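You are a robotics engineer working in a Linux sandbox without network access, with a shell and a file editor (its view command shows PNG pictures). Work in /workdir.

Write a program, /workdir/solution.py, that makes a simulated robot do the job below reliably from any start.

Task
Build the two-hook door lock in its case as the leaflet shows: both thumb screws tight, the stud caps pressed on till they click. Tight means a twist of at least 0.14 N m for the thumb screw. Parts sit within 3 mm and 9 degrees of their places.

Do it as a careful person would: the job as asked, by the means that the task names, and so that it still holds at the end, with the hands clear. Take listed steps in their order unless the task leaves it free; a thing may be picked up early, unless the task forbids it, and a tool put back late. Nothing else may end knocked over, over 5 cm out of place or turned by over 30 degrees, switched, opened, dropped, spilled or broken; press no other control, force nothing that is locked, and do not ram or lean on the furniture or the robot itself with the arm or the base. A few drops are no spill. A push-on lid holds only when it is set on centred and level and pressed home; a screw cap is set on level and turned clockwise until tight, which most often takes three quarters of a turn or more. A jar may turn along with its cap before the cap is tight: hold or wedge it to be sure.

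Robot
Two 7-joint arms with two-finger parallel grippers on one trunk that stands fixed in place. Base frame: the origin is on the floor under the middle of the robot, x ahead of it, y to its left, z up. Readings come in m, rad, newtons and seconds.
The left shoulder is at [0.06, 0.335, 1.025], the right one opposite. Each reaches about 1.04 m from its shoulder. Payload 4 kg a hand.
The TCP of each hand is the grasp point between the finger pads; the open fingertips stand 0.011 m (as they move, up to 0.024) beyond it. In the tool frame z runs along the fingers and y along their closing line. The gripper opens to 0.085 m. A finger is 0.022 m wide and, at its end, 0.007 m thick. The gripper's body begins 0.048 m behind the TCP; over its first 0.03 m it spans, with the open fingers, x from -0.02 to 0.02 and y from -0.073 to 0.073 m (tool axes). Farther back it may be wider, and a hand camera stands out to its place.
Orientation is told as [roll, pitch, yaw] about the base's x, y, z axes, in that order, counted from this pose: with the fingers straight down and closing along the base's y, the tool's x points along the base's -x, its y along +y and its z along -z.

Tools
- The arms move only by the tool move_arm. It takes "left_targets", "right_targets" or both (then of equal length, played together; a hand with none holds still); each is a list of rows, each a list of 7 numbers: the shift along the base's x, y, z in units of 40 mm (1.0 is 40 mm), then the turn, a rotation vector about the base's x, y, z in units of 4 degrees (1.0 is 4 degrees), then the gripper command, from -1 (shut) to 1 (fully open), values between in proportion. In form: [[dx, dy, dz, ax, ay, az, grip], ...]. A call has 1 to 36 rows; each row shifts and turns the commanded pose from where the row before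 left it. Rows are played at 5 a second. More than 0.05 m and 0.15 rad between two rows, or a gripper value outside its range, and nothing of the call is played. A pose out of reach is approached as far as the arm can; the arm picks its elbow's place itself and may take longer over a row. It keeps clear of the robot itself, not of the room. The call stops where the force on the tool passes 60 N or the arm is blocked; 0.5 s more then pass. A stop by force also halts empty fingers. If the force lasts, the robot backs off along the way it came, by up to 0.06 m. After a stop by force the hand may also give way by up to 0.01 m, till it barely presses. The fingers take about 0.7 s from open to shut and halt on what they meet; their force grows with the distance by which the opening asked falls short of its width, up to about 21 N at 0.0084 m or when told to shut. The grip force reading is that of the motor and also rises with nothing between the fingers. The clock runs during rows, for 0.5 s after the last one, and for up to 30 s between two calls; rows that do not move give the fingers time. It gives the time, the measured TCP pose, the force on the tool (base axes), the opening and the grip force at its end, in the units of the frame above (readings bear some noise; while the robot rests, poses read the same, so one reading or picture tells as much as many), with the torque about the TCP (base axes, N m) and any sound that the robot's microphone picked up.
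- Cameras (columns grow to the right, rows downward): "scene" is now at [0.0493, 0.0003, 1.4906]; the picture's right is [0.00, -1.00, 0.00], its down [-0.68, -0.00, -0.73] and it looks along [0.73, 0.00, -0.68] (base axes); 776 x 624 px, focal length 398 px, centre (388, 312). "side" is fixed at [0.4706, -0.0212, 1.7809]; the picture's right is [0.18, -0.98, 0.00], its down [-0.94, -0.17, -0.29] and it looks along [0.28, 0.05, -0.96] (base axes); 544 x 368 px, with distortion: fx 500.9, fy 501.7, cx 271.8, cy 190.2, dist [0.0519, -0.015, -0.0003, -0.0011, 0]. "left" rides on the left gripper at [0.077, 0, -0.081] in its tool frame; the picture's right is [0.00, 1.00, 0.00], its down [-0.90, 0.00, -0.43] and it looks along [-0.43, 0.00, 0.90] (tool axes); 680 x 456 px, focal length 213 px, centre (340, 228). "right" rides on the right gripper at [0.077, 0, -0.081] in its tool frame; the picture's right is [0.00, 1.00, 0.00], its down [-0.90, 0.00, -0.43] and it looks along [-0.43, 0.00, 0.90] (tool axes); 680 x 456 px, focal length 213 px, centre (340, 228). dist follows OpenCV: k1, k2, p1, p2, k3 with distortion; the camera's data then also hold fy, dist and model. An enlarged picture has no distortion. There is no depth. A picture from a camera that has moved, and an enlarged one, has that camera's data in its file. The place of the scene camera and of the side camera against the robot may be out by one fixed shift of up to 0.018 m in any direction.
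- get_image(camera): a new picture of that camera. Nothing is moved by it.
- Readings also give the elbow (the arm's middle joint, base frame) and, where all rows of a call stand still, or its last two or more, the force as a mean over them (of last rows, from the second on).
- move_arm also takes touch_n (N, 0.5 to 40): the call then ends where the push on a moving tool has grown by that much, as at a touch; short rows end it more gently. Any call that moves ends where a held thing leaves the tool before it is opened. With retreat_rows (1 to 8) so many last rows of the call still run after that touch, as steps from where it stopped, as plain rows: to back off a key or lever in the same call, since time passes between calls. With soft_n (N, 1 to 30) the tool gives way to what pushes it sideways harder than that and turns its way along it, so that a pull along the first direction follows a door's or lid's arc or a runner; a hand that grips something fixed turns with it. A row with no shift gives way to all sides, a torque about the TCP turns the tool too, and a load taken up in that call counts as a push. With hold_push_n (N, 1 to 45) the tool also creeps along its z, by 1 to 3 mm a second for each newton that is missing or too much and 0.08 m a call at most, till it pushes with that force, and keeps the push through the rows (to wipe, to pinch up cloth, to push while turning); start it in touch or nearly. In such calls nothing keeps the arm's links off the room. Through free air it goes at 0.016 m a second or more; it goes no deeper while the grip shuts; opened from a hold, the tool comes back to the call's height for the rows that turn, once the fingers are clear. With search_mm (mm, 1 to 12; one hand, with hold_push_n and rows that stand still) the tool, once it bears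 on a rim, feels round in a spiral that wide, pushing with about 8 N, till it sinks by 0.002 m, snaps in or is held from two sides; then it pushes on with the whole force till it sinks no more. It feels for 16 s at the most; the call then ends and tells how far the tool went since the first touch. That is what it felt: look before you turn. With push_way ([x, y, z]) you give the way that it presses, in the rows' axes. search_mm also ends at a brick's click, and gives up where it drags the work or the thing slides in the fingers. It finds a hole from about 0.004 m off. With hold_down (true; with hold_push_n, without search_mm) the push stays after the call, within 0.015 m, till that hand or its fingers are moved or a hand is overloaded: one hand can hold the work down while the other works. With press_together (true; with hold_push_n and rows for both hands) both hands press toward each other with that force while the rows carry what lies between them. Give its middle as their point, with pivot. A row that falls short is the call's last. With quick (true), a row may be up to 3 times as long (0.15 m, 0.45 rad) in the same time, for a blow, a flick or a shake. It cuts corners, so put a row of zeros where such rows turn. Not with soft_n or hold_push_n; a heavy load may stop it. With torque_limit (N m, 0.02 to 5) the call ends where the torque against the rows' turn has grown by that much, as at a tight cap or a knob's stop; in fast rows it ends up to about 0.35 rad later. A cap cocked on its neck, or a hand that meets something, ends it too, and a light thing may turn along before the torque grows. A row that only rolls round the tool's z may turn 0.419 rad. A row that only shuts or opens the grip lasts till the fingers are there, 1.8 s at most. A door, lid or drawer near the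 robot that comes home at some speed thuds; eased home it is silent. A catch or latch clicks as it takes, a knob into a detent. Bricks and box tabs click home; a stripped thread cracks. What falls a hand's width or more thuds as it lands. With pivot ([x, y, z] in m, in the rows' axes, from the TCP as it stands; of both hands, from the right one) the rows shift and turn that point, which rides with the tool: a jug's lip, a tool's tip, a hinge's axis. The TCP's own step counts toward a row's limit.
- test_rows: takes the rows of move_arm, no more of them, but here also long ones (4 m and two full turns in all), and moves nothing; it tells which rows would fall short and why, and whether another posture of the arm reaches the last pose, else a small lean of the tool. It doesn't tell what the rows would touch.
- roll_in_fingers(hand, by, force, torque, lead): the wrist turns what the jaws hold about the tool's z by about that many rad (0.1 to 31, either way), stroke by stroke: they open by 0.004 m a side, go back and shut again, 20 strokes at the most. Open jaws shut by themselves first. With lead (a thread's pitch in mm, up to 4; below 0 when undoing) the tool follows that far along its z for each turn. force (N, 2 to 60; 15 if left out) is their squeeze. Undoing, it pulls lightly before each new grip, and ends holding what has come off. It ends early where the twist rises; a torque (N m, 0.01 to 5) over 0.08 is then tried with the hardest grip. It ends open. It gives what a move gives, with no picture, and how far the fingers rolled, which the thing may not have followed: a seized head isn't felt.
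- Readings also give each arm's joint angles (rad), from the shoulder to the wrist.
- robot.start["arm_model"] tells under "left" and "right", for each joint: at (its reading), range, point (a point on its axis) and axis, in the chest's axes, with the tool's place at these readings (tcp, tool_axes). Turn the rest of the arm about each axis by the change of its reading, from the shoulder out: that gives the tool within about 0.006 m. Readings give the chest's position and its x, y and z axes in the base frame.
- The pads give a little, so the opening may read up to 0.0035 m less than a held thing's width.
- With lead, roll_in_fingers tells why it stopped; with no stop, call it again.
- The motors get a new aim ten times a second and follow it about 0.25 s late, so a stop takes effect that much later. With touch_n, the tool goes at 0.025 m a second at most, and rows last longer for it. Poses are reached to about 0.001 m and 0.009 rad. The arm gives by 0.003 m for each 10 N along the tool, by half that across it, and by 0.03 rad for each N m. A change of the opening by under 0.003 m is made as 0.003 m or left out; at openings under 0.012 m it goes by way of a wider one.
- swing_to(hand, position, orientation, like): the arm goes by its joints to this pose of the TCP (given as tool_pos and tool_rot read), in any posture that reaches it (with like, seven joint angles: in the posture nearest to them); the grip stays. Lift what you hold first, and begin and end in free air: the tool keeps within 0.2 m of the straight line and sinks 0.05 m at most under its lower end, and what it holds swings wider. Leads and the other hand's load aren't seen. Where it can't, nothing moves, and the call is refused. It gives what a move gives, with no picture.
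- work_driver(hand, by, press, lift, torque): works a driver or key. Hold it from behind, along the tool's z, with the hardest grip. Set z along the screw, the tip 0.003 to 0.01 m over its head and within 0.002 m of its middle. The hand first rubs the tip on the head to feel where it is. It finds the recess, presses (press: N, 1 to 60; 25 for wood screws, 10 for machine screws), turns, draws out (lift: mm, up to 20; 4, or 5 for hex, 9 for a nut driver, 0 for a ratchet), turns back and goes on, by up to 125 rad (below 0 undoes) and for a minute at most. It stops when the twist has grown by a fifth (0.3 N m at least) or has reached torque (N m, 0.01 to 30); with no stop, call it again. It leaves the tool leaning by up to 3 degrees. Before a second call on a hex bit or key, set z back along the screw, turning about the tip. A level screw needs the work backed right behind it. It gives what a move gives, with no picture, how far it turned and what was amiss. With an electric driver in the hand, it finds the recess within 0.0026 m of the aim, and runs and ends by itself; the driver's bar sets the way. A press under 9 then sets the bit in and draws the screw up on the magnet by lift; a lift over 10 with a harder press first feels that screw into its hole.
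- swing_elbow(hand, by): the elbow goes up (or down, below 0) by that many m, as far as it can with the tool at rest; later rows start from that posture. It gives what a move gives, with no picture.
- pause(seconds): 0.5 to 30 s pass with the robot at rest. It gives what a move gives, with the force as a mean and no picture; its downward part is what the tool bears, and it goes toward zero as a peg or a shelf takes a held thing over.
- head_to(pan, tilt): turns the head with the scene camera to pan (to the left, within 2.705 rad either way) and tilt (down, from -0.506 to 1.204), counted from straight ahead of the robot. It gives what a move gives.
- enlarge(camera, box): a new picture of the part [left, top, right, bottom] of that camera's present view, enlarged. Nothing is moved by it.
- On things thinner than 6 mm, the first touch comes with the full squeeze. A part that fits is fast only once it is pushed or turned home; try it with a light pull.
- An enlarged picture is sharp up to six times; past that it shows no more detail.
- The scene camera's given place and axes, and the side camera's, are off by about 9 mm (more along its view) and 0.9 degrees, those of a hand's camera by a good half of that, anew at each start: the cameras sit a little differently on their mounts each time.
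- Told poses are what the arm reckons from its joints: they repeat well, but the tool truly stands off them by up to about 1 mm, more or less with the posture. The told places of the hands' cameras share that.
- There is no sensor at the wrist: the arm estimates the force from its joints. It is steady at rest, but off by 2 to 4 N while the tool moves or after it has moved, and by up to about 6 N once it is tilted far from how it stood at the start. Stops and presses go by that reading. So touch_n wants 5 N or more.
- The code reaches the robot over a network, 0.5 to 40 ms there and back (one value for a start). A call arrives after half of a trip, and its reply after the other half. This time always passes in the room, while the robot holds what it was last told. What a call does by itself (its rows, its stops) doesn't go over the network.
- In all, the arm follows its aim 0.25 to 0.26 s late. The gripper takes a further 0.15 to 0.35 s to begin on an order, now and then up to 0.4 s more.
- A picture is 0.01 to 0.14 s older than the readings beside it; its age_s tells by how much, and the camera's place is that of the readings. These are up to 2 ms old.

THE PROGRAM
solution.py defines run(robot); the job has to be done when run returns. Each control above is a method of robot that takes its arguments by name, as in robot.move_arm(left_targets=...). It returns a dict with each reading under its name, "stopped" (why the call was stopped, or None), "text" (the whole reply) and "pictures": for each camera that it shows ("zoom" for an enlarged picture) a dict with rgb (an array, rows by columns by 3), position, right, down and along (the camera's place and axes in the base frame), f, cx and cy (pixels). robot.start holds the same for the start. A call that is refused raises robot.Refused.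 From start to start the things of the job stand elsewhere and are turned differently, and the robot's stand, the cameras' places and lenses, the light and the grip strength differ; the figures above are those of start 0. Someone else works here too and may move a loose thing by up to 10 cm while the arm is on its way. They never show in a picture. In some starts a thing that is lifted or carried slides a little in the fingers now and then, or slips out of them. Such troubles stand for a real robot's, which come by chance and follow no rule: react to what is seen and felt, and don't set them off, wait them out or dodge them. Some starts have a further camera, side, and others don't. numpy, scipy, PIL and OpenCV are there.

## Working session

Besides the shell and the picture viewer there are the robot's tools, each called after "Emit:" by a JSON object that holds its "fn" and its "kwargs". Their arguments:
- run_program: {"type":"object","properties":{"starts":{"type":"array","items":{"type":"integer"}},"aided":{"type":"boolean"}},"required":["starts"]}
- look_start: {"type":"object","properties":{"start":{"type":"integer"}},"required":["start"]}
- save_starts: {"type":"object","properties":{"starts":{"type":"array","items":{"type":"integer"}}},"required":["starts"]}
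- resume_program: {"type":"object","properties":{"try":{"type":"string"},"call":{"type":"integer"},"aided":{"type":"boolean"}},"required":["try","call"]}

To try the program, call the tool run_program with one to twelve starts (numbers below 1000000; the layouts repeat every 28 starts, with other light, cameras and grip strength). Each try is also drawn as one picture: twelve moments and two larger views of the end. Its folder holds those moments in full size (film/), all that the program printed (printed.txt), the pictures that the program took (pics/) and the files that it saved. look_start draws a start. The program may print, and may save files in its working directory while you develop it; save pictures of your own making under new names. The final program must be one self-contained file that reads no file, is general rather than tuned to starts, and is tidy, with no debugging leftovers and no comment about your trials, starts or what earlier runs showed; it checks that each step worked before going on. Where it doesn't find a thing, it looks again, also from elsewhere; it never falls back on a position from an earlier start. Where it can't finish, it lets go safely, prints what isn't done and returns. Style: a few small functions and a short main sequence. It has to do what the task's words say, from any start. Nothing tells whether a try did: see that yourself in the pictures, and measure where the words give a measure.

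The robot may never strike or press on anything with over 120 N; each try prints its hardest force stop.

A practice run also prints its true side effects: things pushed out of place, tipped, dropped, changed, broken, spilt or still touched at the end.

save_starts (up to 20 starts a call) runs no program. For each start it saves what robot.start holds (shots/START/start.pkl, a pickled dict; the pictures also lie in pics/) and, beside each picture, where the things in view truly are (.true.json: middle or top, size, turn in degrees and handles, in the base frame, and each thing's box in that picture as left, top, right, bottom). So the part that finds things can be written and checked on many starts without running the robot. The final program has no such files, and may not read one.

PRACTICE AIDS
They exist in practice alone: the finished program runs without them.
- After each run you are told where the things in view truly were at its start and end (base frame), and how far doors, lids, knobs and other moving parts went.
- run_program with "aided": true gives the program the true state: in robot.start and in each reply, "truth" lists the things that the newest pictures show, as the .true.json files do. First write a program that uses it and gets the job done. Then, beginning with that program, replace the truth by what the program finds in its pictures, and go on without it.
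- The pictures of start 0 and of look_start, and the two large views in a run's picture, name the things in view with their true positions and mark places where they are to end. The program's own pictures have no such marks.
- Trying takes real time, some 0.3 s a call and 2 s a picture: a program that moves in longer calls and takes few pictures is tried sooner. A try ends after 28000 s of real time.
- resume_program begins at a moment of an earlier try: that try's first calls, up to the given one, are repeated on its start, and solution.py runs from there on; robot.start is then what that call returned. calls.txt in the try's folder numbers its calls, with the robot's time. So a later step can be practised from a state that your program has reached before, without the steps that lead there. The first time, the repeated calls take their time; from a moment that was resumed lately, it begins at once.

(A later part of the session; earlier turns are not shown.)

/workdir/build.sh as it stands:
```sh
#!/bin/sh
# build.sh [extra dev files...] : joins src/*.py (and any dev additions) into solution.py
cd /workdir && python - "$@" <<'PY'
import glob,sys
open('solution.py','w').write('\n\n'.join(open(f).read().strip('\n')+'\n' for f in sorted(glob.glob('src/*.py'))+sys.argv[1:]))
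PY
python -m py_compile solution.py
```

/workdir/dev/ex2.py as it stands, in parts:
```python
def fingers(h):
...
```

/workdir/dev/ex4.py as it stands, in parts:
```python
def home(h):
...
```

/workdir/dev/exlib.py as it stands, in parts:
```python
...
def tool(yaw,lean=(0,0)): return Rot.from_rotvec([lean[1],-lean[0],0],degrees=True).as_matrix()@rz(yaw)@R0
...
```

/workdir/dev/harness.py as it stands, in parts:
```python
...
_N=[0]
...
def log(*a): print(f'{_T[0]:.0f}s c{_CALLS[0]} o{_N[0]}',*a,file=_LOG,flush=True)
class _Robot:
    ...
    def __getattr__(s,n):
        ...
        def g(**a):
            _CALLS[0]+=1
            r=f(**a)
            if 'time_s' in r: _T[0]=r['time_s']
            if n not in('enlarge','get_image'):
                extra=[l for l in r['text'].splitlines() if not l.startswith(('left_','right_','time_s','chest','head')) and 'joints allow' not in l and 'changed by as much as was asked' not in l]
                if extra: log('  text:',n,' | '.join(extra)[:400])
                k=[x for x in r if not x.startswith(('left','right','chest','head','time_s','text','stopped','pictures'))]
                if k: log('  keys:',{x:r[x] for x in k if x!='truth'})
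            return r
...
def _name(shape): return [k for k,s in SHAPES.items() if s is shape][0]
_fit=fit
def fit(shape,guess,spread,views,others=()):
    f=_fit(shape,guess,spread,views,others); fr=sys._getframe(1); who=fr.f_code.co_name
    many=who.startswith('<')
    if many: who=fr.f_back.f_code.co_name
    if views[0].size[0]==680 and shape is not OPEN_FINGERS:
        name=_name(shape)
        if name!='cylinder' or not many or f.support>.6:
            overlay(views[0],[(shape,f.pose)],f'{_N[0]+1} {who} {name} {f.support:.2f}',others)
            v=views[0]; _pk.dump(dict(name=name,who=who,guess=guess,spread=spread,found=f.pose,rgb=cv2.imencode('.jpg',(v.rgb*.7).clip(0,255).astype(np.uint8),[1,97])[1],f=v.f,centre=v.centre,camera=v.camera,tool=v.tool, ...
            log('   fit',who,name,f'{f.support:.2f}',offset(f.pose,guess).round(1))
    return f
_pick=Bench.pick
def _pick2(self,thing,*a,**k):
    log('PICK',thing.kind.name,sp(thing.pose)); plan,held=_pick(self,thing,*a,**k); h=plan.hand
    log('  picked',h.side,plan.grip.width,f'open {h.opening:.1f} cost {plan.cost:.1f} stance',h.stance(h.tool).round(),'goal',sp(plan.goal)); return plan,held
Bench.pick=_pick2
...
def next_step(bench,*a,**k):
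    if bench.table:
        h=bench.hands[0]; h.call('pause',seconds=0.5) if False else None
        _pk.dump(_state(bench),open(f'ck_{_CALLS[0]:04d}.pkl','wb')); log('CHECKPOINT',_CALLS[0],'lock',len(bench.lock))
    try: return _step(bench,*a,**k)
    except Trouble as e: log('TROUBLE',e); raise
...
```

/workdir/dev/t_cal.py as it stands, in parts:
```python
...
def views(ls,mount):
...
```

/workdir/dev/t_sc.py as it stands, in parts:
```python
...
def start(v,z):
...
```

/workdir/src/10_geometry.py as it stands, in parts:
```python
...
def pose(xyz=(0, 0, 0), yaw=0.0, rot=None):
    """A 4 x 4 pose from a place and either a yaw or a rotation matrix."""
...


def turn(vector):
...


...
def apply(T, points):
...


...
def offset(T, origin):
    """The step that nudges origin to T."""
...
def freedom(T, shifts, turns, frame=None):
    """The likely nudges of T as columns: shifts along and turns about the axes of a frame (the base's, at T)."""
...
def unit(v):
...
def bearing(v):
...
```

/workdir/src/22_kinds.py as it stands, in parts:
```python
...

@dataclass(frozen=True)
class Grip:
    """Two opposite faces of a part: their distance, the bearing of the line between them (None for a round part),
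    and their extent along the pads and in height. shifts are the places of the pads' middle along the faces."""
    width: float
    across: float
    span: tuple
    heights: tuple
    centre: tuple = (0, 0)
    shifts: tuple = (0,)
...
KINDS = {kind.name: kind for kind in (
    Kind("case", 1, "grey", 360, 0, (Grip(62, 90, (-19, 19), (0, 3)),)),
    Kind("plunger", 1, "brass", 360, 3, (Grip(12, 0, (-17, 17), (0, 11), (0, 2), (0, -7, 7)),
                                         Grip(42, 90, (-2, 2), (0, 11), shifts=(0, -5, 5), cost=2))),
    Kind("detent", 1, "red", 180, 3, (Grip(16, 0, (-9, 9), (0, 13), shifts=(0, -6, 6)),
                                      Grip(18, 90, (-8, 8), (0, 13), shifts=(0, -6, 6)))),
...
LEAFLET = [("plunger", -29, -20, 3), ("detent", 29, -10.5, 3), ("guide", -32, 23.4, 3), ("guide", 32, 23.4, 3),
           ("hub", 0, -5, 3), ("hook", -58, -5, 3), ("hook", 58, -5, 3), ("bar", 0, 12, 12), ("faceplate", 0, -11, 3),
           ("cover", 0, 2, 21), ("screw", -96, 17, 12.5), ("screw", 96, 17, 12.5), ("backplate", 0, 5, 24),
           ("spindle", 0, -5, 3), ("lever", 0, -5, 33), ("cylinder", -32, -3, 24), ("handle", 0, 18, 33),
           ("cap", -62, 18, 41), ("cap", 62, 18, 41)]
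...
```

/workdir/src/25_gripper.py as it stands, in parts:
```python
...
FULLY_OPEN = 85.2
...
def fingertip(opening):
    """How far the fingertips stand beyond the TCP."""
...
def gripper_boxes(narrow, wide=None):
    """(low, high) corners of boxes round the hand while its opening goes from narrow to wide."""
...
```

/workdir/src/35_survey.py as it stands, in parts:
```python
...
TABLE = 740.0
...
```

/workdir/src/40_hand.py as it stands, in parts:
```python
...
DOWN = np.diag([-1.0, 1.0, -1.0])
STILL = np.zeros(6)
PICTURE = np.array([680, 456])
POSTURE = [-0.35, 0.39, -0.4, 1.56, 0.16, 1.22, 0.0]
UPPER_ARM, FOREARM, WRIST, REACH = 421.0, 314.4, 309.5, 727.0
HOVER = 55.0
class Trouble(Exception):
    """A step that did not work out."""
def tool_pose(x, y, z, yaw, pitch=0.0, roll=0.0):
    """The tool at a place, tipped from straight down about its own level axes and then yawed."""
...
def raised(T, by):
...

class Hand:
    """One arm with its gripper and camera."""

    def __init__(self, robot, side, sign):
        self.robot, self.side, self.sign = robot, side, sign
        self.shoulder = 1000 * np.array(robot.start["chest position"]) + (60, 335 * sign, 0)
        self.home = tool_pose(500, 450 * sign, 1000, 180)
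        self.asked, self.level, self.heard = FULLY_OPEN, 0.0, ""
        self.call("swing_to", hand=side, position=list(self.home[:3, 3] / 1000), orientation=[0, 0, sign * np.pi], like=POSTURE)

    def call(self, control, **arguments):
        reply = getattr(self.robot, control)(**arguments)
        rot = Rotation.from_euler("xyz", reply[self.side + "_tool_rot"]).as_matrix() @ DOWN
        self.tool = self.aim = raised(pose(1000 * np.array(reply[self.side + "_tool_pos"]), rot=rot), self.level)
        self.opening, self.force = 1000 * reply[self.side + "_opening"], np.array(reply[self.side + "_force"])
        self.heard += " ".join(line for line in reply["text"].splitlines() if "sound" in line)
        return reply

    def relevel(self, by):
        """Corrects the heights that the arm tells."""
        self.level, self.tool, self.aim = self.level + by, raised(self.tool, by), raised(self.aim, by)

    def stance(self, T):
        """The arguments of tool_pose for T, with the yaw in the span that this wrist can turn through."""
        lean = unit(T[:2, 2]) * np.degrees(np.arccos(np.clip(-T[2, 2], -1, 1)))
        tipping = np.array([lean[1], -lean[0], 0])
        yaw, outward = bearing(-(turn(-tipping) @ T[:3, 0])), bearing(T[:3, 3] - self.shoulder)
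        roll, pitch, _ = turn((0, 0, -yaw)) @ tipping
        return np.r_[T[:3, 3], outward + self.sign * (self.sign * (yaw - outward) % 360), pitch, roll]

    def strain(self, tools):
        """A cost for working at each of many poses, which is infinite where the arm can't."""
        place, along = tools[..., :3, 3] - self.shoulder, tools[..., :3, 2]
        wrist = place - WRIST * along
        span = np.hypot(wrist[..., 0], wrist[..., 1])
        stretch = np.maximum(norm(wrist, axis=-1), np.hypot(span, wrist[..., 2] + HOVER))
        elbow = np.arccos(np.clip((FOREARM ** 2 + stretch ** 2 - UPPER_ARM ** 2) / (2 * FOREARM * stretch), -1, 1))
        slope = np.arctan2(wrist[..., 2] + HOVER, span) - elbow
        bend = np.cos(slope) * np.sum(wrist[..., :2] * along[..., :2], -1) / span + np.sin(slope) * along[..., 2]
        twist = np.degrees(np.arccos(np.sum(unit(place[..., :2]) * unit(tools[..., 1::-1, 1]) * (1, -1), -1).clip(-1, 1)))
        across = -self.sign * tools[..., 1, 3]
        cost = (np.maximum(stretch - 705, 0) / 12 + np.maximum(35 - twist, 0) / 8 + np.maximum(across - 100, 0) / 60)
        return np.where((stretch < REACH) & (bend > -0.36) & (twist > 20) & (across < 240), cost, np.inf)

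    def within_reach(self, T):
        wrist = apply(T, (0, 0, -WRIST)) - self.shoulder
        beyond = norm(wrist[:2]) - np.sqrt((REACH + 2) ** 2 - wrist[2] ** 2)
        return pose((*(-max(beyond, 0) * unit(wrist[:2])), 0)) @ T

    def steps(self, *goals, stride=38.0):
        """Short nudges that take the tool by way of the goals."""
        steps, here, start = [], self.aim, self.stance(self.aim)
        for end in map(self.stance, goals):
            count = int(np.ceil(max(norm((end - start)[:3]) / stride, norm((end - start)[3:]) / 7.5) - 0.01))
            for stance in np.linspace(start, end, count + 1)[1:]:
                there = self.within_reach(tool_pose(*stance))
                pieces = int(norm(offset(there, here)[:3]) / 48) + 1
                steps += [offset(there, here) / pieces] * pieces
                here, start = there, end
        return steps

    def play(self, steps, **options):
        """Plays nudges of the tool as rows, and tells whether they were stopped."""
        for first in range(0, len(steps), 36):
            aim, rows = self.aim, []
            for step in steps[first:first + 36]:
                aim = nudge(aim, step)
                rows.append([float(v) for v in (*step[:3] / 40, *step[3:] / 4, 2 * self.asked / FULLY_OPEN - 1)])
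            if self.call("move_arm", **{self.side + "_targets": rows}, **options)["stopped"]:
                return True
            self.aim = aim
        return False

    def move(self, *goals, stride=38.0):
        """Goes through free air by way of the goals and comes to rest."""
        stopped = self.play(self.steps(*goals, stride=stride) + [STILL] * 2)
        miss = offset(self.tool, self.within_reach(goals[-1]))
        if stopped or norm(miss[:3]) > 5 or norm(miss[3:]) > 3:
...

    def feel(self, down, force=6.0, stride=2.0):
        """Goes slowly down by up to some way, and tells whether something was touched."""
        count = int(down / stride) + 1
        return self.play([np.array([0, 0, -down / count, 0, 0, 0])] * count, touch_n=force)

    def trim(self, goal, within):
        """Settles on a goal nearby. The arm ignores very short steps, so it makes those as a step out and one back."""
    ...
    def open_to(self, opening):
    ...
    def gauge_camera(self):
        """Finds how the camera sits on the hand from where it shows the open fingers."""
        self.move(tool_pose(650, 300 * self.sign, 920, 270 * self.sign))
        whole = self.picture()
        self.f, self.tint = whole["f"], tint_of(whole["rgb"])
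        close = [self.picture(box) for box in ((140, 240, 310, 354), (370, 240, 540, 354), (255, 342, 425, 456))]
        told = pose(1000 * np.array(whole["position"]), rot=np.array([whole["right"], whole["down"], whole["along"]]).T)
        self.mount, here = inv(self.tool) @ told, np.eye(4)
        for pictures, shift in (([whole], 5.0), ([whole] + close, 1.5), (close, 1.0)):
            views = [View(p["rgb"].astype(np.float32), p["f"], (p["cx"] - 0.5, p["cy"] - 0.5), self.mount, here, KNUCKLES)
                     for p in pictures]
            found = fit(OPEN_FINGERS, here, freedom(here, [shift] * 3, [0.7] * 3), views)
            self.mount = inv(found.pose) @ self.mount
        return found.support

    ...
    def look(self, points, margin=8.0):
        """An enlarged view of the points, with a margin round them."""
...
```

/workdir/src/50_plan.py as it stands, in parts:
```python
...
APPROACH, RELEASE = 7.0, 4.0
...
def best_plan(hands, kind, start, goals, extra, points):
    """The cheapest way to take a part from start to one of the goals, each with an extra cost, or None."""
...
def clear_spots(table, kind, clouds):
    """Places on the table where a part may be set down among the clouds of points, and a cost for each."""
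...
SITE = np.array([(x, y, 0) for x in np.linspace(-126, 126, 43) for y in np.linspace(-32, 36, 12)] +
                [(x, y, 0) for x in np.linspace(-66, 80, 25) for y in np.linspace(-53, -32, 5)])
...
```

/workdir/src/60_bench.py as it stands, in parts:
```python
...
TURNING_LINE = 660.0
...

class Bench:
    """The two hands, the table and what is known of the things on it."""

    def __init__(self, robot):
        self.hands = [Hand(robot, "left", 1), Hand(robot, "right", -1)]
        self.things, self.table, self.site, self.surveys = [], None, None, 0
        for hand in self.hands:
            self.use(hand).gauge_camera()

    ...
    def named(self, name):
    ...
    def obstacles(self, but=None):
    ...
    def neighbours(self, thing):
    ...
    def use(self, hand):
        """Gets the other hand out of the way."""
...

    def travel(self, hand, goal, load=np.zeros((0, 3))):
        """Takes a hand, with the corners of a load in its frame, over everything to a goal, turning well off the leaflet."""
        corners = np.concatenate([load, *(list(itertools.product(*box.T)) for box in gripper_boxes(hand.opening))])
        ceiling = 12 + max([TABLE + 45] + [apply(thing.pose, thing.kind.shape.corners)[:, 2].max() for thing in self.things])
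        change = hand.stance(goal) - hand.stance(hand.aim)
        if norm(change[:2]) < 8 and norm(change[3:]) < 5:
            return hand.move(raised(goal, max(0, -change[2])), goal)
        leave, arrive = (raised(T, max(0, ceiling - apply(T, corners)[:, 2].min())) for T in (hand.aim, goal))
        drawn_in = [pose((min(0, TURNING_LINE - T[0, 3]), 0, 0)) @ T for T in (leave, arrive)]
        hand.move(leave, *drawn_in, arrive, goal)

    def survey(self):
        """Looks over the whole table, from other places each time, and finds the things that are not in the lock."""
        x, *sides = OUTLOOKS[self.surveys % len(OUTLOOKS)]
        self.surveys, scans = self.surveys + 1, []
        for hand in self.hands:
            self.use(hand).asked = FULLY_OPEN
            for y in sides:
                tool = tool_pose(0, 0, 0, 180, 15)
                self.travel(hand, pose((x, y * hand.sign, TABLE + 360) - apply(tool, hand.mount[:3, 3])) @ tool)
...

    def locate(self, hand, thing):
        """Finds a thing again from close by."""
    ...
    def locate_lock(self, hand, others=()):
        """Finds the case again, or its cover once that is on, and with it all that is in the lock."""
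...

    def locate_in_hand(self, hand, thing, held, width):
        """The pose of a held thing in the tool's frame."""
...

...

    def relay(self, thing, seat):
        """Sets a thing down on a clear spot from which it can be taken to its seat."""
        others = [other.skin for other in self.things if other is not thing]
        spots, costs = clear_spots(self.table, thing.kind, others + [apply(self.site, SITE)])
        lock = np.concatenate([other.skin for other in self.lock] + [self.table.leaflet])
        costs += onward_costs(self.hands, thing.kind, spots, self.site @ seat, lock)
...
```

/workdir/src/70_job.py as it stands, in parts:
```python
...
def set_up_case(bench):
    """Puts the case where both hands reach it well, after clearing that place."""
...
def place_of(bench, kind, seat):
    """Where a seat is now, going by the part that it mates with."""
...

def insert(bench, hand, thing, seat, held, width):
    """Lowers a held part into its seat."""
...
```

```bash
cd /workdir
python - <<'E'
s=open('src/40_hand.py').read()
a=s.index('class Hand:'); b=s.index('    def strain(')
s=s[:a]+'''class Hand:
    """One arm with its gripper and camera."""

    def __init__(self, robot, side, sign):
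        self.robot, self.side, self.sign = robot, side, sign
        self.shoulder = 1000 * np.array(robot.start["chest position"]) + (60, 335 * sign, 0)
        self.home = tool_pose(500, 450 * sign, 1000, 180)
        self.asked, self.level, self.load = FULLY_OPEN, 0.0, None
        self.swing(self.home[:3, 3], self.wrist_turn(self.home))

    def call(self, control, **arguments):
        reply = getattr(self.robot, control)(**arguments)
        rot = Rotation.from_euler("xyz", reply[self.side + "_tool_rot"]).as_matrix() @ DOWN
        self.tool = raised(pose(1000 * np.array(reply[self.side + "_tool_pos"]), rot=rot), self.level)
        self.opening, self.force = 1000 * reply[self.side + "_opening"], np.array(reply[self.side + "_force"])
        self.told = reply["text"]
        return reply

    def relevel(self, by):
        """Corrects the heights that the arm tells."""
        self.level, self.tool = self.level + by, raised(self.tool, by)

    def stance(self, T):
        """The arguments of tool_pose for T, with the yaw in the span that this wrist can turn through."""
        lean = unit(T[:2, 2]) * np.degrees(np.arccos(np.clip(-T[2, 2], -1, 1)))
        tipping = np.array([lean[1], -lean[0], 0])
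        yaw, outward = bearing(-(turn(-tipping) @ T[:3, 0])), bearing(T[:3, 3] - self.shoulder)
        roll, pitch, _ = turn((0, 0, -yaw)) @ tipping
        return np.r_[T[:3, 3], outward + self.sign * (self.sign * (yaw - outward) % 360), pitch, roll]

    def wrist_turn(self, T):
        return self.stance(T)[3] - bearing(T[:3, 3] - self.shoulder)

    def swing(self, place, wrist_turn):
        """Goes by its joints to a place, upright and with the elbow on top, where rows would drag the elbow out."""
        outward = bearing(place - self.shoulder)
        joints = np.radians([-self.sign * outward, 45, 0, 70, 0, 65, 180 - self.sign * wrist_turn])
        reply = self.call("swing_to", hand=self.side, position=((place - (0, 0, self.level)) / 1000).tolist(),
                          orientation=[0, 0, float(np.radians(outward + wrist_turn))], like=joints.tolist())
        if reply["stopped"]:
            raise Trouble(f"the {self.side} arm was stopped")

'''+s[b:]
a=s.index('    def play('); b=s.index('    def feel(')
s=s[:a]+'''    def play(self, steps, **options):
        """Plays nudges of the tool as rows, and tells whether they were stopped."""
        rows = [[*map(float, step / ROW_UNITS), 2 * self.asked / FULLY_OPEN - 1] for step in steps]
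        return any(self.call("move_arm", **{self.side + "_targets": rows[k:k + 36]}, **options)["stopped"]
                   for k in range(0, len(rows), 36))

    def move(self, *goals, stride=38.0):
        """Goes through free air by way of the goals and comes to rest."""
        for route in (goals, goals[-1:], goals[-1:]):
            if self.play(self.steps(*route, stride=stride) + [STILL] * 2):
                raise Trouble(f"the {self.side} arm was stopped")
            if np.all(np.abs(offset(self.tool, self.within_reach(goals[-1]))) < 4):
                return
        raise Trouble(f"the {self.side} hand did not get to where it was sent")

'''+s[b:]
s=s.replace('steps, here, start = [], self.aim, self.stance(self.aim)','steps, here, start = [], self.tool, self.stance(self.tool)')
s=s.replace('POSTURE = [-0.35, 0.39, -0.4, 1.56, 0.16, 1.22, 0.0]\n','ROW_UNITS = np.array([40, 40, 40, 4, 4, 4])\n')
s=s.replace('''        self.move(tool_pose(650, 300 * self.sign, 920, 270 * self.sign))
''','''        self.move(tool_pose(650, 300 * self.sign, 920, 270 * self.sign))
''')
open('src/40_hand.py','w').write(s)

s=open('src/60_bench.py').read()
a=s.index('    def travel('); b=s.index('    def survey(')
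s=s[:a]+'''    def travel(self, hand, goal):
        """Takes a hand and its load over everything to a goal, turning well off the leaflet."""
        change = hand.stance(goal) - hand.stance(hand.tool)
        if norm(change[:2]) < 8 and norm(change[3:]) < 5:
            return hand.move(raised(goal, max(0, -change[2])), goal)
        load = [apply(hand.load.held, hand.load.thing.kind.shape.corners)] if hand.load else []
        corners = np.concatenate([*load, *(list(itertools.product(*box.T)) for box in gripper_boxes(hand.opening))])
        ceiling = 12 + max([TABLE + 45] + [apply(thing.pose, thing.kind.shape.corners)[:, 2].max() for thing in self.things])

        def over(T, line=np.inf):
            return pose((min(0, line - T[0, 3]), 0, max(0, ceiling - apply(T, corners)[:, 2].min()))) @ T

        if abs(hand.wrist_turn(goal) - hand.wrist_turn(hand.tool)) > 40:
            upright = over(tool_pose(*hand.stance(hand.tool)[:4]), TURNING_LINE)
            hand.move(over(hand.tool), over(hand.tool, TURNING_LINE), upright)
            hand.swing(hand.tool[:3, 3], hand.wrist_turn(goal))
        hand.move(over(hand.tool), over(hand.tool, TURNING_LINE), over(goal, TURNING_LINE), over(goal), goal)

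'''+s[b:]
a=s.index('    def locate_in_hand('); b=s.index('    def relay(')
s=s[:a]+'''    def locate_in_hand(self, hand):
        """Finds how a held thing sits in the fingers."""
        load = hand.load
        if abs(hand.opening - load.width) > 3:
            hand.load = None
            raise Trouble(f"the {load.thing.kind.name} slipped out of the fingers")
        shape, guess = load.thing.kind.shape, hand.tool @ load.held
        view, pinch = hand.look(apply(guess, shape.corners)), hand.tool @ pose((0, 0, fingertip(load.width) - 5))
        firm = fit(shape, guess, freedom(guess, (0.7, 0.3, 0.2), (0.3, 0.3, 1), pinch), [view])
        slid = fit(shape, guess, freedom(guess, (3, 0.3, 3), (0.5, 6, 2), pinch), [view])
        load.held = inv(hand.tool) @ (slid if slid.support > firm.support + 0.08 else firm).pose

    def pick(self, thing, goals, extra, hands):
        """Looks at a thing from close by, grips it so that it can go to one of the goals, and lifts it."""
        name, points = thing.kind.name, self.obstacles(thing)
        for height in (45, 10):
            plan = best_plan(hands, thing.kind, thing.pose, goals, extra, points)
            if plan is None:
                raise Trouble(f"no hand can take the {name} there")
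            hands = [hand := self.use(plan.hand)]
            hand.asked, grasp = min(FULLY_OPEN, plan.grip.width + APPROACH), thing.pose @ plan.tool
            self.travel(hand, raised(grasp, height))
            if height > 10:
                self.locate(hand, thing)
        hand.trim(raised(grasp, 10), (0.6, 0.6, 2, 0.6, 0.6, 0.8))
        if hand.feel(hand.tool[2, 3] - grasp[2, 3], stride=3) and hand.tool[2, 3] > grasp[2, 3] + 1.5:
            raise Trouble(f"the fingers met something over the {name}")
        hand.open_to(0)
        if abs(hand.opening - plan.grip.width) > 2.5:
            raise Trouble(f"the fingers did not close on the {name}")
        hand.load = Load(thing, pose((inv(hand.tool) @ grasp)[:3, 3] * (1, 0, 1)) @ inv(plan.tool), plan.grip.width)
        hand.move(raised(hand.tool, 36), stride=12)
        return plan

    def let_go(self, hand):
        hand.open_to(hand.opening + RELEASE + 0.5)
        hand.load = None
        hand.move(raised(hand.tool, 45), stride=12)

    def set_down(self, hand, spot):
        """Sets a held thing down on the table."""
        load = hand.load
        self.travel(hand, raised(spot, 45) @ inv(load.held))
        self.locate_in_hand(hand)
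        hand.move(raised(spot, 8) @ inv(load.held), stride=15)
        hand.feel(12)
        there = hand.tool @ load.held
        load.thing.pose = pose((*there[:2, 3], TABLE), bearing(there[:3, 0]))
        self.let_go(hand)

    def shift(self, thing, goals, extra):
        """Takes a thing to one of some places on the table."""
        plan = self.pick(thing, goals, extra, self.hands)
        self.set_down(plan.hand, plan.goal)

    def spots_for(self, thing):
        others = [other.skin for other in self.things if other is not thing]
        return clear_spots(self.table, thing.kind, others + [apply(self.site, SITE)])

    def free_hands(self):
        """Sets down what a hand still holds, and lifts the hands off the work."""
        for hand in self.hands:
            if hand.load and abs(hand.opening - hand.load.width) < 3:
                spots, costs = self.spots_for(hand.load.thing)
                costs += hand.strain(spots @ inv(hand.load.held)) + norm(spots[:, :2, 3] - hand.tool[:2, 3], axis=1) / 100
                self.set_down(hand, spots[costs.argmin()])
            elif hand.tool[2, 3] < TABLE + 100:
                self.let_go(hand)
            hand.load = None

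'''+s[b:]
s=s.replace('''        others = [other.skin for other in self.things if other is not thing]
        spots, costs = clear_spots(self.table, thing.kind, others + [apply(self.site, SITE)])
        lock =''','''        spots, costs = self.spots_for(thing)
        lock =''')
s=s.replace('''class Bench:''','''@dataclass
class Load:
    """A held thing, its pose in the tool's frame, and the width at which it is gripped."""
    thing: Thing
    held: np.ndarray
    width: float


class Bench:''')
open('src/60_bench.py','w').write(s)

s=open('src/70_job.py').read()
a=s.index('def insert('); 
s=s[:a]+'''def insert(bench, hand, seat):
    """Lowers a held part into its seat."""
    load, kind = hand.load, hand.load.thing.kind
    for attempt in range(2):
        bench.travel(hand, raised(place_of(bench, kind, seat), kind.entry + 25) @ inv(load.held))
        bench.locate_in_hand(hand)
        bench.locate_lock(hand, [(kind.shape, hand.tool @ load.held)])
        place = place_of(bench, kind, seat)
        goal = place @ inv(load.held)
        show = lambda what: log("  ", what, kind.name, offset(inv(bench.site) @ hand.tool @ load.held, inv(bench.site) @ place), hand.force)
        hand.move(raised(goal, kind.entry + 4), stride=12)
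        hand.trim(raised(goal, kind.entry + 4), (0.3, 0.3, 2, 0.4, 0.4, 0.2 if kind.shape.radius > 60 else 0.6))
        show("trimmed")
        hand.feel(kind.entry + 8)
        show("touch")
        if hand.tool[2, 3] - goal[2, 3] > 0.7:
            hand.play([STILL] * 5, hold_push_n=30 if kind.name == "cap" else 12, push_way=[0, 0, -1])
            show("press")
        if kind.name == "screw":
            return
        if hand.tool[2, 3] - goal[2, 3] > 1.7:
            hand.play([STILL] * 2, hold_push_n=12, push_way=[0, 0, -1], search_mm=2)
            show("search")
        if hand.tool[2, 3] - goal[2, 3] < 1.7:
            return
    raise Trouble(f"the {kind.name} does not go in")


def tighten(hand):
    for _ in range(3):
        reply = hand.call("roll_in_fingers", hand=hand.side, by=31, torque=0.2, lead=1.0)
        log("rolled", hand.tool[:3, 3], hand.opening, reply["stopped"], reply[hand.side + "_moment"])
        if reply["stopped"]:
            break


def fit_part(bench, kind, seat):
    seats = [seat @ pose(yaw=yaw) for yaw in range(0, 360, kind.period)]
    bench.site = bench.named("case")[0].pose
    goals, extra = [place_of(bench, kind, seat) for seat in seats], [0] * len(seats)
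    loose = [thing for thing in bench.named(kind.name) if thing.seat is None]
    if not loose:
        raise Trouble(f"the {kind.name} was not found")
    plans = [best_plan(bench.hands, kind, thing.pose, goals, extra, bench.obstacles(thing)) for thing in loose]
    costs = [plan.cost if plan else np.inf for plan in plans]
    thing = loose[np.argmin(costs)]
    if min(costs) > 14:
        bench.relay(thing, seat)
    plan = bench.pick(thing, goals, extra, bench.hands)
    hand, seat = plan.hand, next(seat for seat, goal in zip(seats, goals) if goal is plan.goal)
    insert(bench, hand, seat)
    if kind.name == "screw":
        tighten(hand)
    bench.let_go(hand)
    thing.pose = place_of(bench, kind, seat)
    bench.locate_lock(hand, [thing.body])
    thing.pose = guess = place_of(bench, kind, seat)
    view = hand.look(apply(guess, kind.shape.corners))
    found = fit(kind.shape, guess, freedom(guess, (1, 1, 1), (1, 1, 2)), [view], bench.neighbours(thing))
    case = bench.named("case")[0].pose
    log("verify", kind.name, offset(inv(case) @ found.pose, seat), round(found.support, 2))
    found = fit(kind.shape, guess, freedom(guess, (1, 1, 0.1), (0.1, 0.1, 2)), [view], bench.neighbours(thing))
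    log("seat", kind.name, offset(inv(case) @ found.pose, seat), round(found.support, 2))
    thing.pose, thing.seat = found.pose, seat
    hand.play([STILL])


def next_step(bench):
    if bench.stale:
        bench.free_hands()
        bench.survey()
        bench.stale = False
    elif not bench.lock:
        set_up_case(bench)
    else:
        name, *seat = LEAFLET[len(bench.lock) - 1]
        fit_part(bench, KINDS[name], pose(seat))


def run(robot):
    bench, troubles = Bench(robot), 0
    while len(bench.lock) <= len(LEAFLET) and troubles < 4:
        try:
            next_step(bench)
        except Trouble as trouble:
            print(trouble)
            troubles, bench.stale = troubles + 1, True
    bench.use(None)
'''
open('src/70_job.py','w').write(s)
s=open('src/60_bench.py').read()
s=s.replace('self.things, self.table, self.site, self.surveys = [], None, None, 0','self.things, self.table, self.site, self.surveys, self.stale = [], None, None, 0, True')
open('src/60_bench.py','w').write(s)
s=open('dev/harness.py').read()
s=s.replace('plan,held=_pick(self,thing,*a,**k); h=plan.hand','plan=_pick(self,thing,*a,**k); h=plan.hand').replace('return plan,held','return plan')
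s=s.replace("    if bench.table:\n        h=bench.hands[0]; h.call('pause',seconds=0.5) if False else None\n","    if not bench.stale:\n")
s=s.replace("            if 'time_s' in r: _T[0]=r['time_s']","            if 'time_s' in r:\n                _T[0]=r['time_s']\n                if r['right_elbow'][1]<-.5 or r['left_elbow'][1]>.5: log('  ELBOW',r['left_elbow'],r['right_elbow'])")
s=s.replace("""                if k: log('  keys:',{x:r[x] for x in k if x!='truth'})""","""                if k: log('  keys:',str({x:r[x] for x in k if x!='truth'})[:300])""")
s=s.replace("""        if name!='cylinder' or not many or f.support>.6:
""","""        if views[0] is _LAST[0] and _LAST[1] is shape and not (many and f.support>_LAST[2]):
            if not many: log('   and',who,name,f'{f.support:.2f}',offset(f.pose,guess).round(1))
        else:
            if views[0] is _LAST[0] and many: _N[0]-=1
            _LAST[:]=views[0],shape,f.support
""").replace("_fit=fit\n","_fit=fit; _LAST=[None,None,0]\n")
open('dev/harness.py','w').write(s)
E
cat > dev/lg.sh <<'E'
#!/bin/sh
# lg.sh run-dir... : short log
for d in "$@"; do echo "== $d"; grep -v '^ *File\|^    \|~~~\|CHECKPOINT\|keys:' $d/log.txt | cut -c1-${W:-200}; done
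E
chmod +x dev/lg.sh; grep -n "aim" src/*.py; ./build.sh dev/harness.py && echo ok
```

```text
ok
```

Emit:
{"fn": "run_program", "kwargs": {"starts": [3,4,1,2]}}

```text
start 3: the program ran to its end; ended at 1380 s after 601 calls; force stops 0; side effects: none; picture: runs/012_start3/film.png
truly, at the start (base frame, m): lock case middle [0.718, 0.086, 0.754], turned -83.0 degrees; lock hook middle [0.617, -0.013, 0.748], turned 6.0 degrees; guide block middle [0.563, 0.454, 0.748], turned -103.0 degrees; lock hook middle [0.598, 0.379, 0.748], turned 93.0 degrees; guide block middle [0.609, 0.216, 0.748], turned 11.0 degrees; drive hub middle [0.798, 0.183, 0.748], turned -37.0 degrees; strike plunger middle [0.636, 0.169, 0.745], turned 57.0 degrees; detent block middle [0.523, 0.253, 0.747], turned -108.0 degrees; drive bar middle [0.692, 0.329, 0.753], turned -86.0 degrees; faceplate middle [0.527, 0.062, 0.749], turned -94.0 degrees; lock cover middle [0.84, 0.362, 0.762], turned -32.0 degrees; square spindle middle [0.785, -0.255, 0.765], turned -90.0 degrees; backplate middle [0.693, -0.172, 0.744], turned 79.0 degrees; key cylinder middle [0.578, -0.242, 0.751], turned -153.0 degrees; thumb lever middle [0.608, -0.299, 0.748], turned 78.0 degrees; pull handle middle [0.764, -0.373, 0.761], turned -91.0 degrees
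truly, at the end (base frame, m): lock case middle [0.6, 0.0, 0.754], turned 100.0 degrees; lock hook middle [0.605, 0.065, 0.751], turned 101.0 degrees; guide block middle [0.583, -0.036, 0.751], turned 100.0 degrees; lock hook middle [0.627, -0.05, 0.751], turned 100.0 degrees; guide block middle [0.572, 0.027, 0.751], turned 100.0 degrees; drive hub middle [0.6, 0.0, 0.751], turned 101.0 degrees; strike plunger middle [0.625, -0.025, 0.748], turned 99.0 degrees; detent block middle [0.606, 0.03, 0.75], turned -79.0 degrees; drive bar middle [0.589, -0.003, 0.755], turned -79.0 degrees; faceplate middle [0.616, 0.003, 0.752], turned 100.0 degrees; lock cover middle [0.599, -0.001, 0.775], turned 101.0 degrees; backplate middle [0.596, -0.001, 0.768], turned 101.0 degrees; key cylinder middle [0.61, -0.031, 0.775], turned 106.0 degrees; thumb lever middle [0.603, 0.012, 0.781], turned 101.0 degrees; pull handle middle [0.583, -0.003, 0.794], turned -80.0 degrees; thumb screw middle [0.566, 0.091, 0.763], turned 4.0 degrees
the left arm was stopped
the guide does not go in

start 4: the program ran to its end; ended at 1593 s after 687 calls; force stops 0; side effects: none; picture: runs/012_start4/film.png
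truly, at the start (base frame, m): lock case middle [0.7, -0.1, 0.754], turned -90.0 degrees; lock hook middle [0.588, 0.063, 0.748], turned 135.0 degrees; guide block middle [0.517, 0.165, 0.748], turned 35.0 degrees; lock hook middle [0.678, 0.316, 0.748], turned 7.0 degrees; guide block middle [0.62, -0.141, 0.748], turned 143.0 degrees; drive hub middle [0.524, 0.303, 0.748], turned 79.0 degrees; strike plunger middle [0.601, 0.137, 0.745], turned -144.0 degrees; detent block middle [0.766, -0.077, 0.747], turned -89.0 degrees; drive bar middle [0.698, 0.14, 0.753], turned -89.0 degrees; faceplate middle [0.558, -0.154, 0.749], turned 90.0 degrees; lock cover middle [0.775, 0.14, 0.764], turned -89.0 degrees; square spindle middle [0.785, -0.405, 0.765], turned -90.0 degrees; backplate middle [0.695, -0.318, 0.744], turned -96.0 degrees; key cylinder middle [0.845, -0.411, 0.751], turned 9.0 degrees; thumb lever middle [0.689, -0.46, 0.748], turned -144.0 degrees; pull handle middle [0.591, -0.476, 0.761], turned -68.0 degrees
truly, at the end (base frame, m): lock case middle [0.554, -0.127, 0.754], turned -90.0 degrees; lock hook middle [0.537, -0.074, 0.751], turned -90.0 degrees; guide block middle [0.577, -0.159, 0.751], turned -90.0 degrees; lock hook middle [0.537, -0.19, 0.751], turned -89.0 degrees; guide block middle [0.577, -0.095, 0.751], turned 90.0 degrees; drive hub middle [0.554, -0.127, 0.751], turned -90.0 degrees; strike plunger middle [0.533, -0.098, 0.748], turned -90.0 degrees; detent block middle [0.543, -0.156, 0.75], turned -90.0 degrees; drive bar middle [0.566, -0.127, 0.755], turned 90.0 degrees; faceplate middle [0.537, -0.127, 0.752], turned -90.0 degrees; lock cover middle [0.556, -0.127, 0.775], turned -90.0 degrees; square spindle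 middle [0.549, -0.127, 0.764], turned -179.0 degrees; backplate middle [0.559, -0.127, 0.768], turned -90.0 degrees; key cylinder middle [0.551, -0.095, 0.775], turned -92.0 degrees; thumb lever middle [0.55, -0.138, 0.781], turned -84.0 degrees; pull handle middle [0.572, -0.127, 0.794], turned 90.0 degrees
the faceplate is not where it was
the cap does not go in
the cap does not go in

start 1: the program ran to its end; ended at 1167 s after 539 calls; force stops 0; side effects: none; picture: runs/012_start1/film.png
truly, at the start (base frame, m): lock case middle [0.689, -0.089, 0.754], turned -86.0 degrees; lock hook middle [0.532, 0.236, 0.748], turned 54.0 degrees; guide block middle [0.808, 0.047, 0.748], turned 85.0 degrees; lock hook middle [0.645, 0.084, 0.748], turned 36.0 degrees; guide block middle [0.6, 0.009, 0.748], turned -9.0 degrees; drive hub middle [0.721, 0.093, 0.748], turned -179.0 degrees; strike plunger middle [0.673, 0.375, 0.745], turned 137.0 degrees; detent block middle [0.646, 0.204, 0.747], turned 115.0 degrees; drive bar middle [0.707, 0.23, 0.753], turned -88.0 degrees; faceplate middle [0.524, -0.097, 0.749], turned -99.0 degrees; lock cover middle [0.784, 0.232, 0.764], turned -88.0 degrees; square spindle middle [0.785, -0.355, 0.765], turned -90.0 degrees; backplate middle [0.754, -0.459, 0.744], turned -1.0 degrees; key cylinder middle [0.779, -0.034, 0.751], turned 39.0 degrees; thumb lever middle [0.552, -0.352, 0.748], turned 51.0 degrees; pull handle middle [0.644, -0.321, 0.761], turned -84.0 degrees
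truly, at the end (base frame, m): lock case middle [0.54, 0.049, 0.754], turned 86.0 degrees; lock hook middle [0.562, 0.111, 0.751], turned 86.0 degrees; guide block middle [0.519, 0.083, 0.751], turned -95.0 degrees; lock hook middle [0.553, -0.005, 0.751], turned 88.0 degrees; guide block middle [0.514, 0.019, 0.751], turned 86.0 degrees; drive hub middle [0.538, 0.05, 0.751], turned 86.0 degrees; strike plunger middle [0.558, 0.019, 0.748], turned 86.0 degrees; detent block middle [0.553, 0.077, 0.75], turned -94.0 degrees; drive bar middle [0.528, 0.05, 0.755], turned -94.0 degrees; faceplate middle [0.556, 0.048, 0.752], turned 85.0 degrees; lock cover middle [0.538, 0.049, 0.775], turned 86.0 degrees; square spindle middle [0.785, -0.355, 0.765], turned -90.0 degrees; backplate middle [0.754, -0.459, 0.744], turned -1.0 degrees; key cylinder middle [0.779, -0.034, 0.751], turned 39.0 degrees; thumb lever middle [0.552, -0.352, 0.748], turned 51.0 degrees; pull handle middle [0.644, -0.321, 0.761], turned -84.0 degrees
the left arm was stopped
the hook does not go in
the hook does not go in
the screw is not where it was

start 2: the program ran to its end; ended at 782 s after 387 calls; force stops 0; side effects: none; picture: runs/012_start2/film.png
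truly, at the start (base frame, m): lock case middle [0.7, -0.15, 0.754], turned -90.0 degrees; lock hook middle [0.631, 0.229, 0.748], turned -171.0 degrees; guide block middle [0.638, -0.017, 0.748], turned -42.0 degrees; lock hook middle [0.629, 0.071, 0.748], turned -172.0 degrees; guide block middle [0.633, -0.227, 0.748], turned 59.0 degrees; drive hub middle [0.607, -0.143, 0.748], turned 50.0 degrees; strike plunger middle [0.542, 0.061, 0.745], turned -99.0 degrees; detent block middle [0.6, -0.09, 0.747], turned 154.0 degrees; drive bar middle [0.698, 0.105, 0.753], turned -101.0 degrees; faceplate middle [0.536, -0.126, 0.749], turned -91.0 degrees; lock cover middle [0.753, 0.201, 0.761], turned -88.0 degrees; square spindle middle [0.785, -0.455, 0.765], turned -90.0 degrees; backplate middle [0.723, -0.393, 0.744], turned -86.0 degrees; key cylinder middle [0.827, -0.531, 0.751], turned -129.0 degrees; thumb lever middle [0.547, -0.327, 0.748], turned 70.0 degrees; pull handle middle [0.594, -0.399, 0.761], turned -85.0 degrees
truly, at the end (base frame, m): lock case middle [0.7, -0.143, 0.754], turned 89.0 degrees; lock hook middle [0.718, -0.08, 0.751], turned 89.0 degrees; guide block middle [0.677, -0.111, 0.751], turned -91.0 degrees; lock hook middle [0.717, -0.196, 0.751], turned 90.0 degrees; guide block middle [0.677, -0.174, 0.751], turned -90.0 degrees; drive hub middle [0.698, -0.143, 0.751], turned 90.0 degrees; strike plunger middle [0.721, -0.172, 0.748], turned 89.0 degrees; detent block middle [0.711, -0.114, 0.75], turned -90.0 degrees; drive bar middle [0.688, -0.142, 0.755], turned 89.0 degrees; faceplate middle [0.716, -0.142, 0.752], turned 89.0 degrees; lock cover middle [0.765, 0.201, 0.761], turned -85.0 degrees; square spindle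 middle [0.785, -0.455, 0.765], turned -90.0 degrees; backplate middle [0.723, -0.393, 0.744], turned -86.0 degrees; key cylinder middle [0.827, -0.531, 0.751], turned -129.0 degrees; thumb lever middle [0.547, -0.327, 0.748], turned 70.0 degrees; pull handle middle [0.594, -0.399, 0.761], turned -85.0 degrees
the faceplate does not go in
the fingers did not close on the cover
the left arm was stopped
the fingers did not close on the cover
EXC ne 1200, in travel
    hand.move(over(hand.tool), over(hand.tool, TURNING_LINE), upright)
    ~~~~~~~~~^^^^^^^^^^^^^^^^^^^^^^^^^^^^^^^^^^^^^^^^^^^^^^^^^^^^^^^^^
  File "solution.py", line 914, in move
    raise Trouble(f"the {self.side} arm was stopped")
<run_path>.Trouble: the left arm was stopped
```

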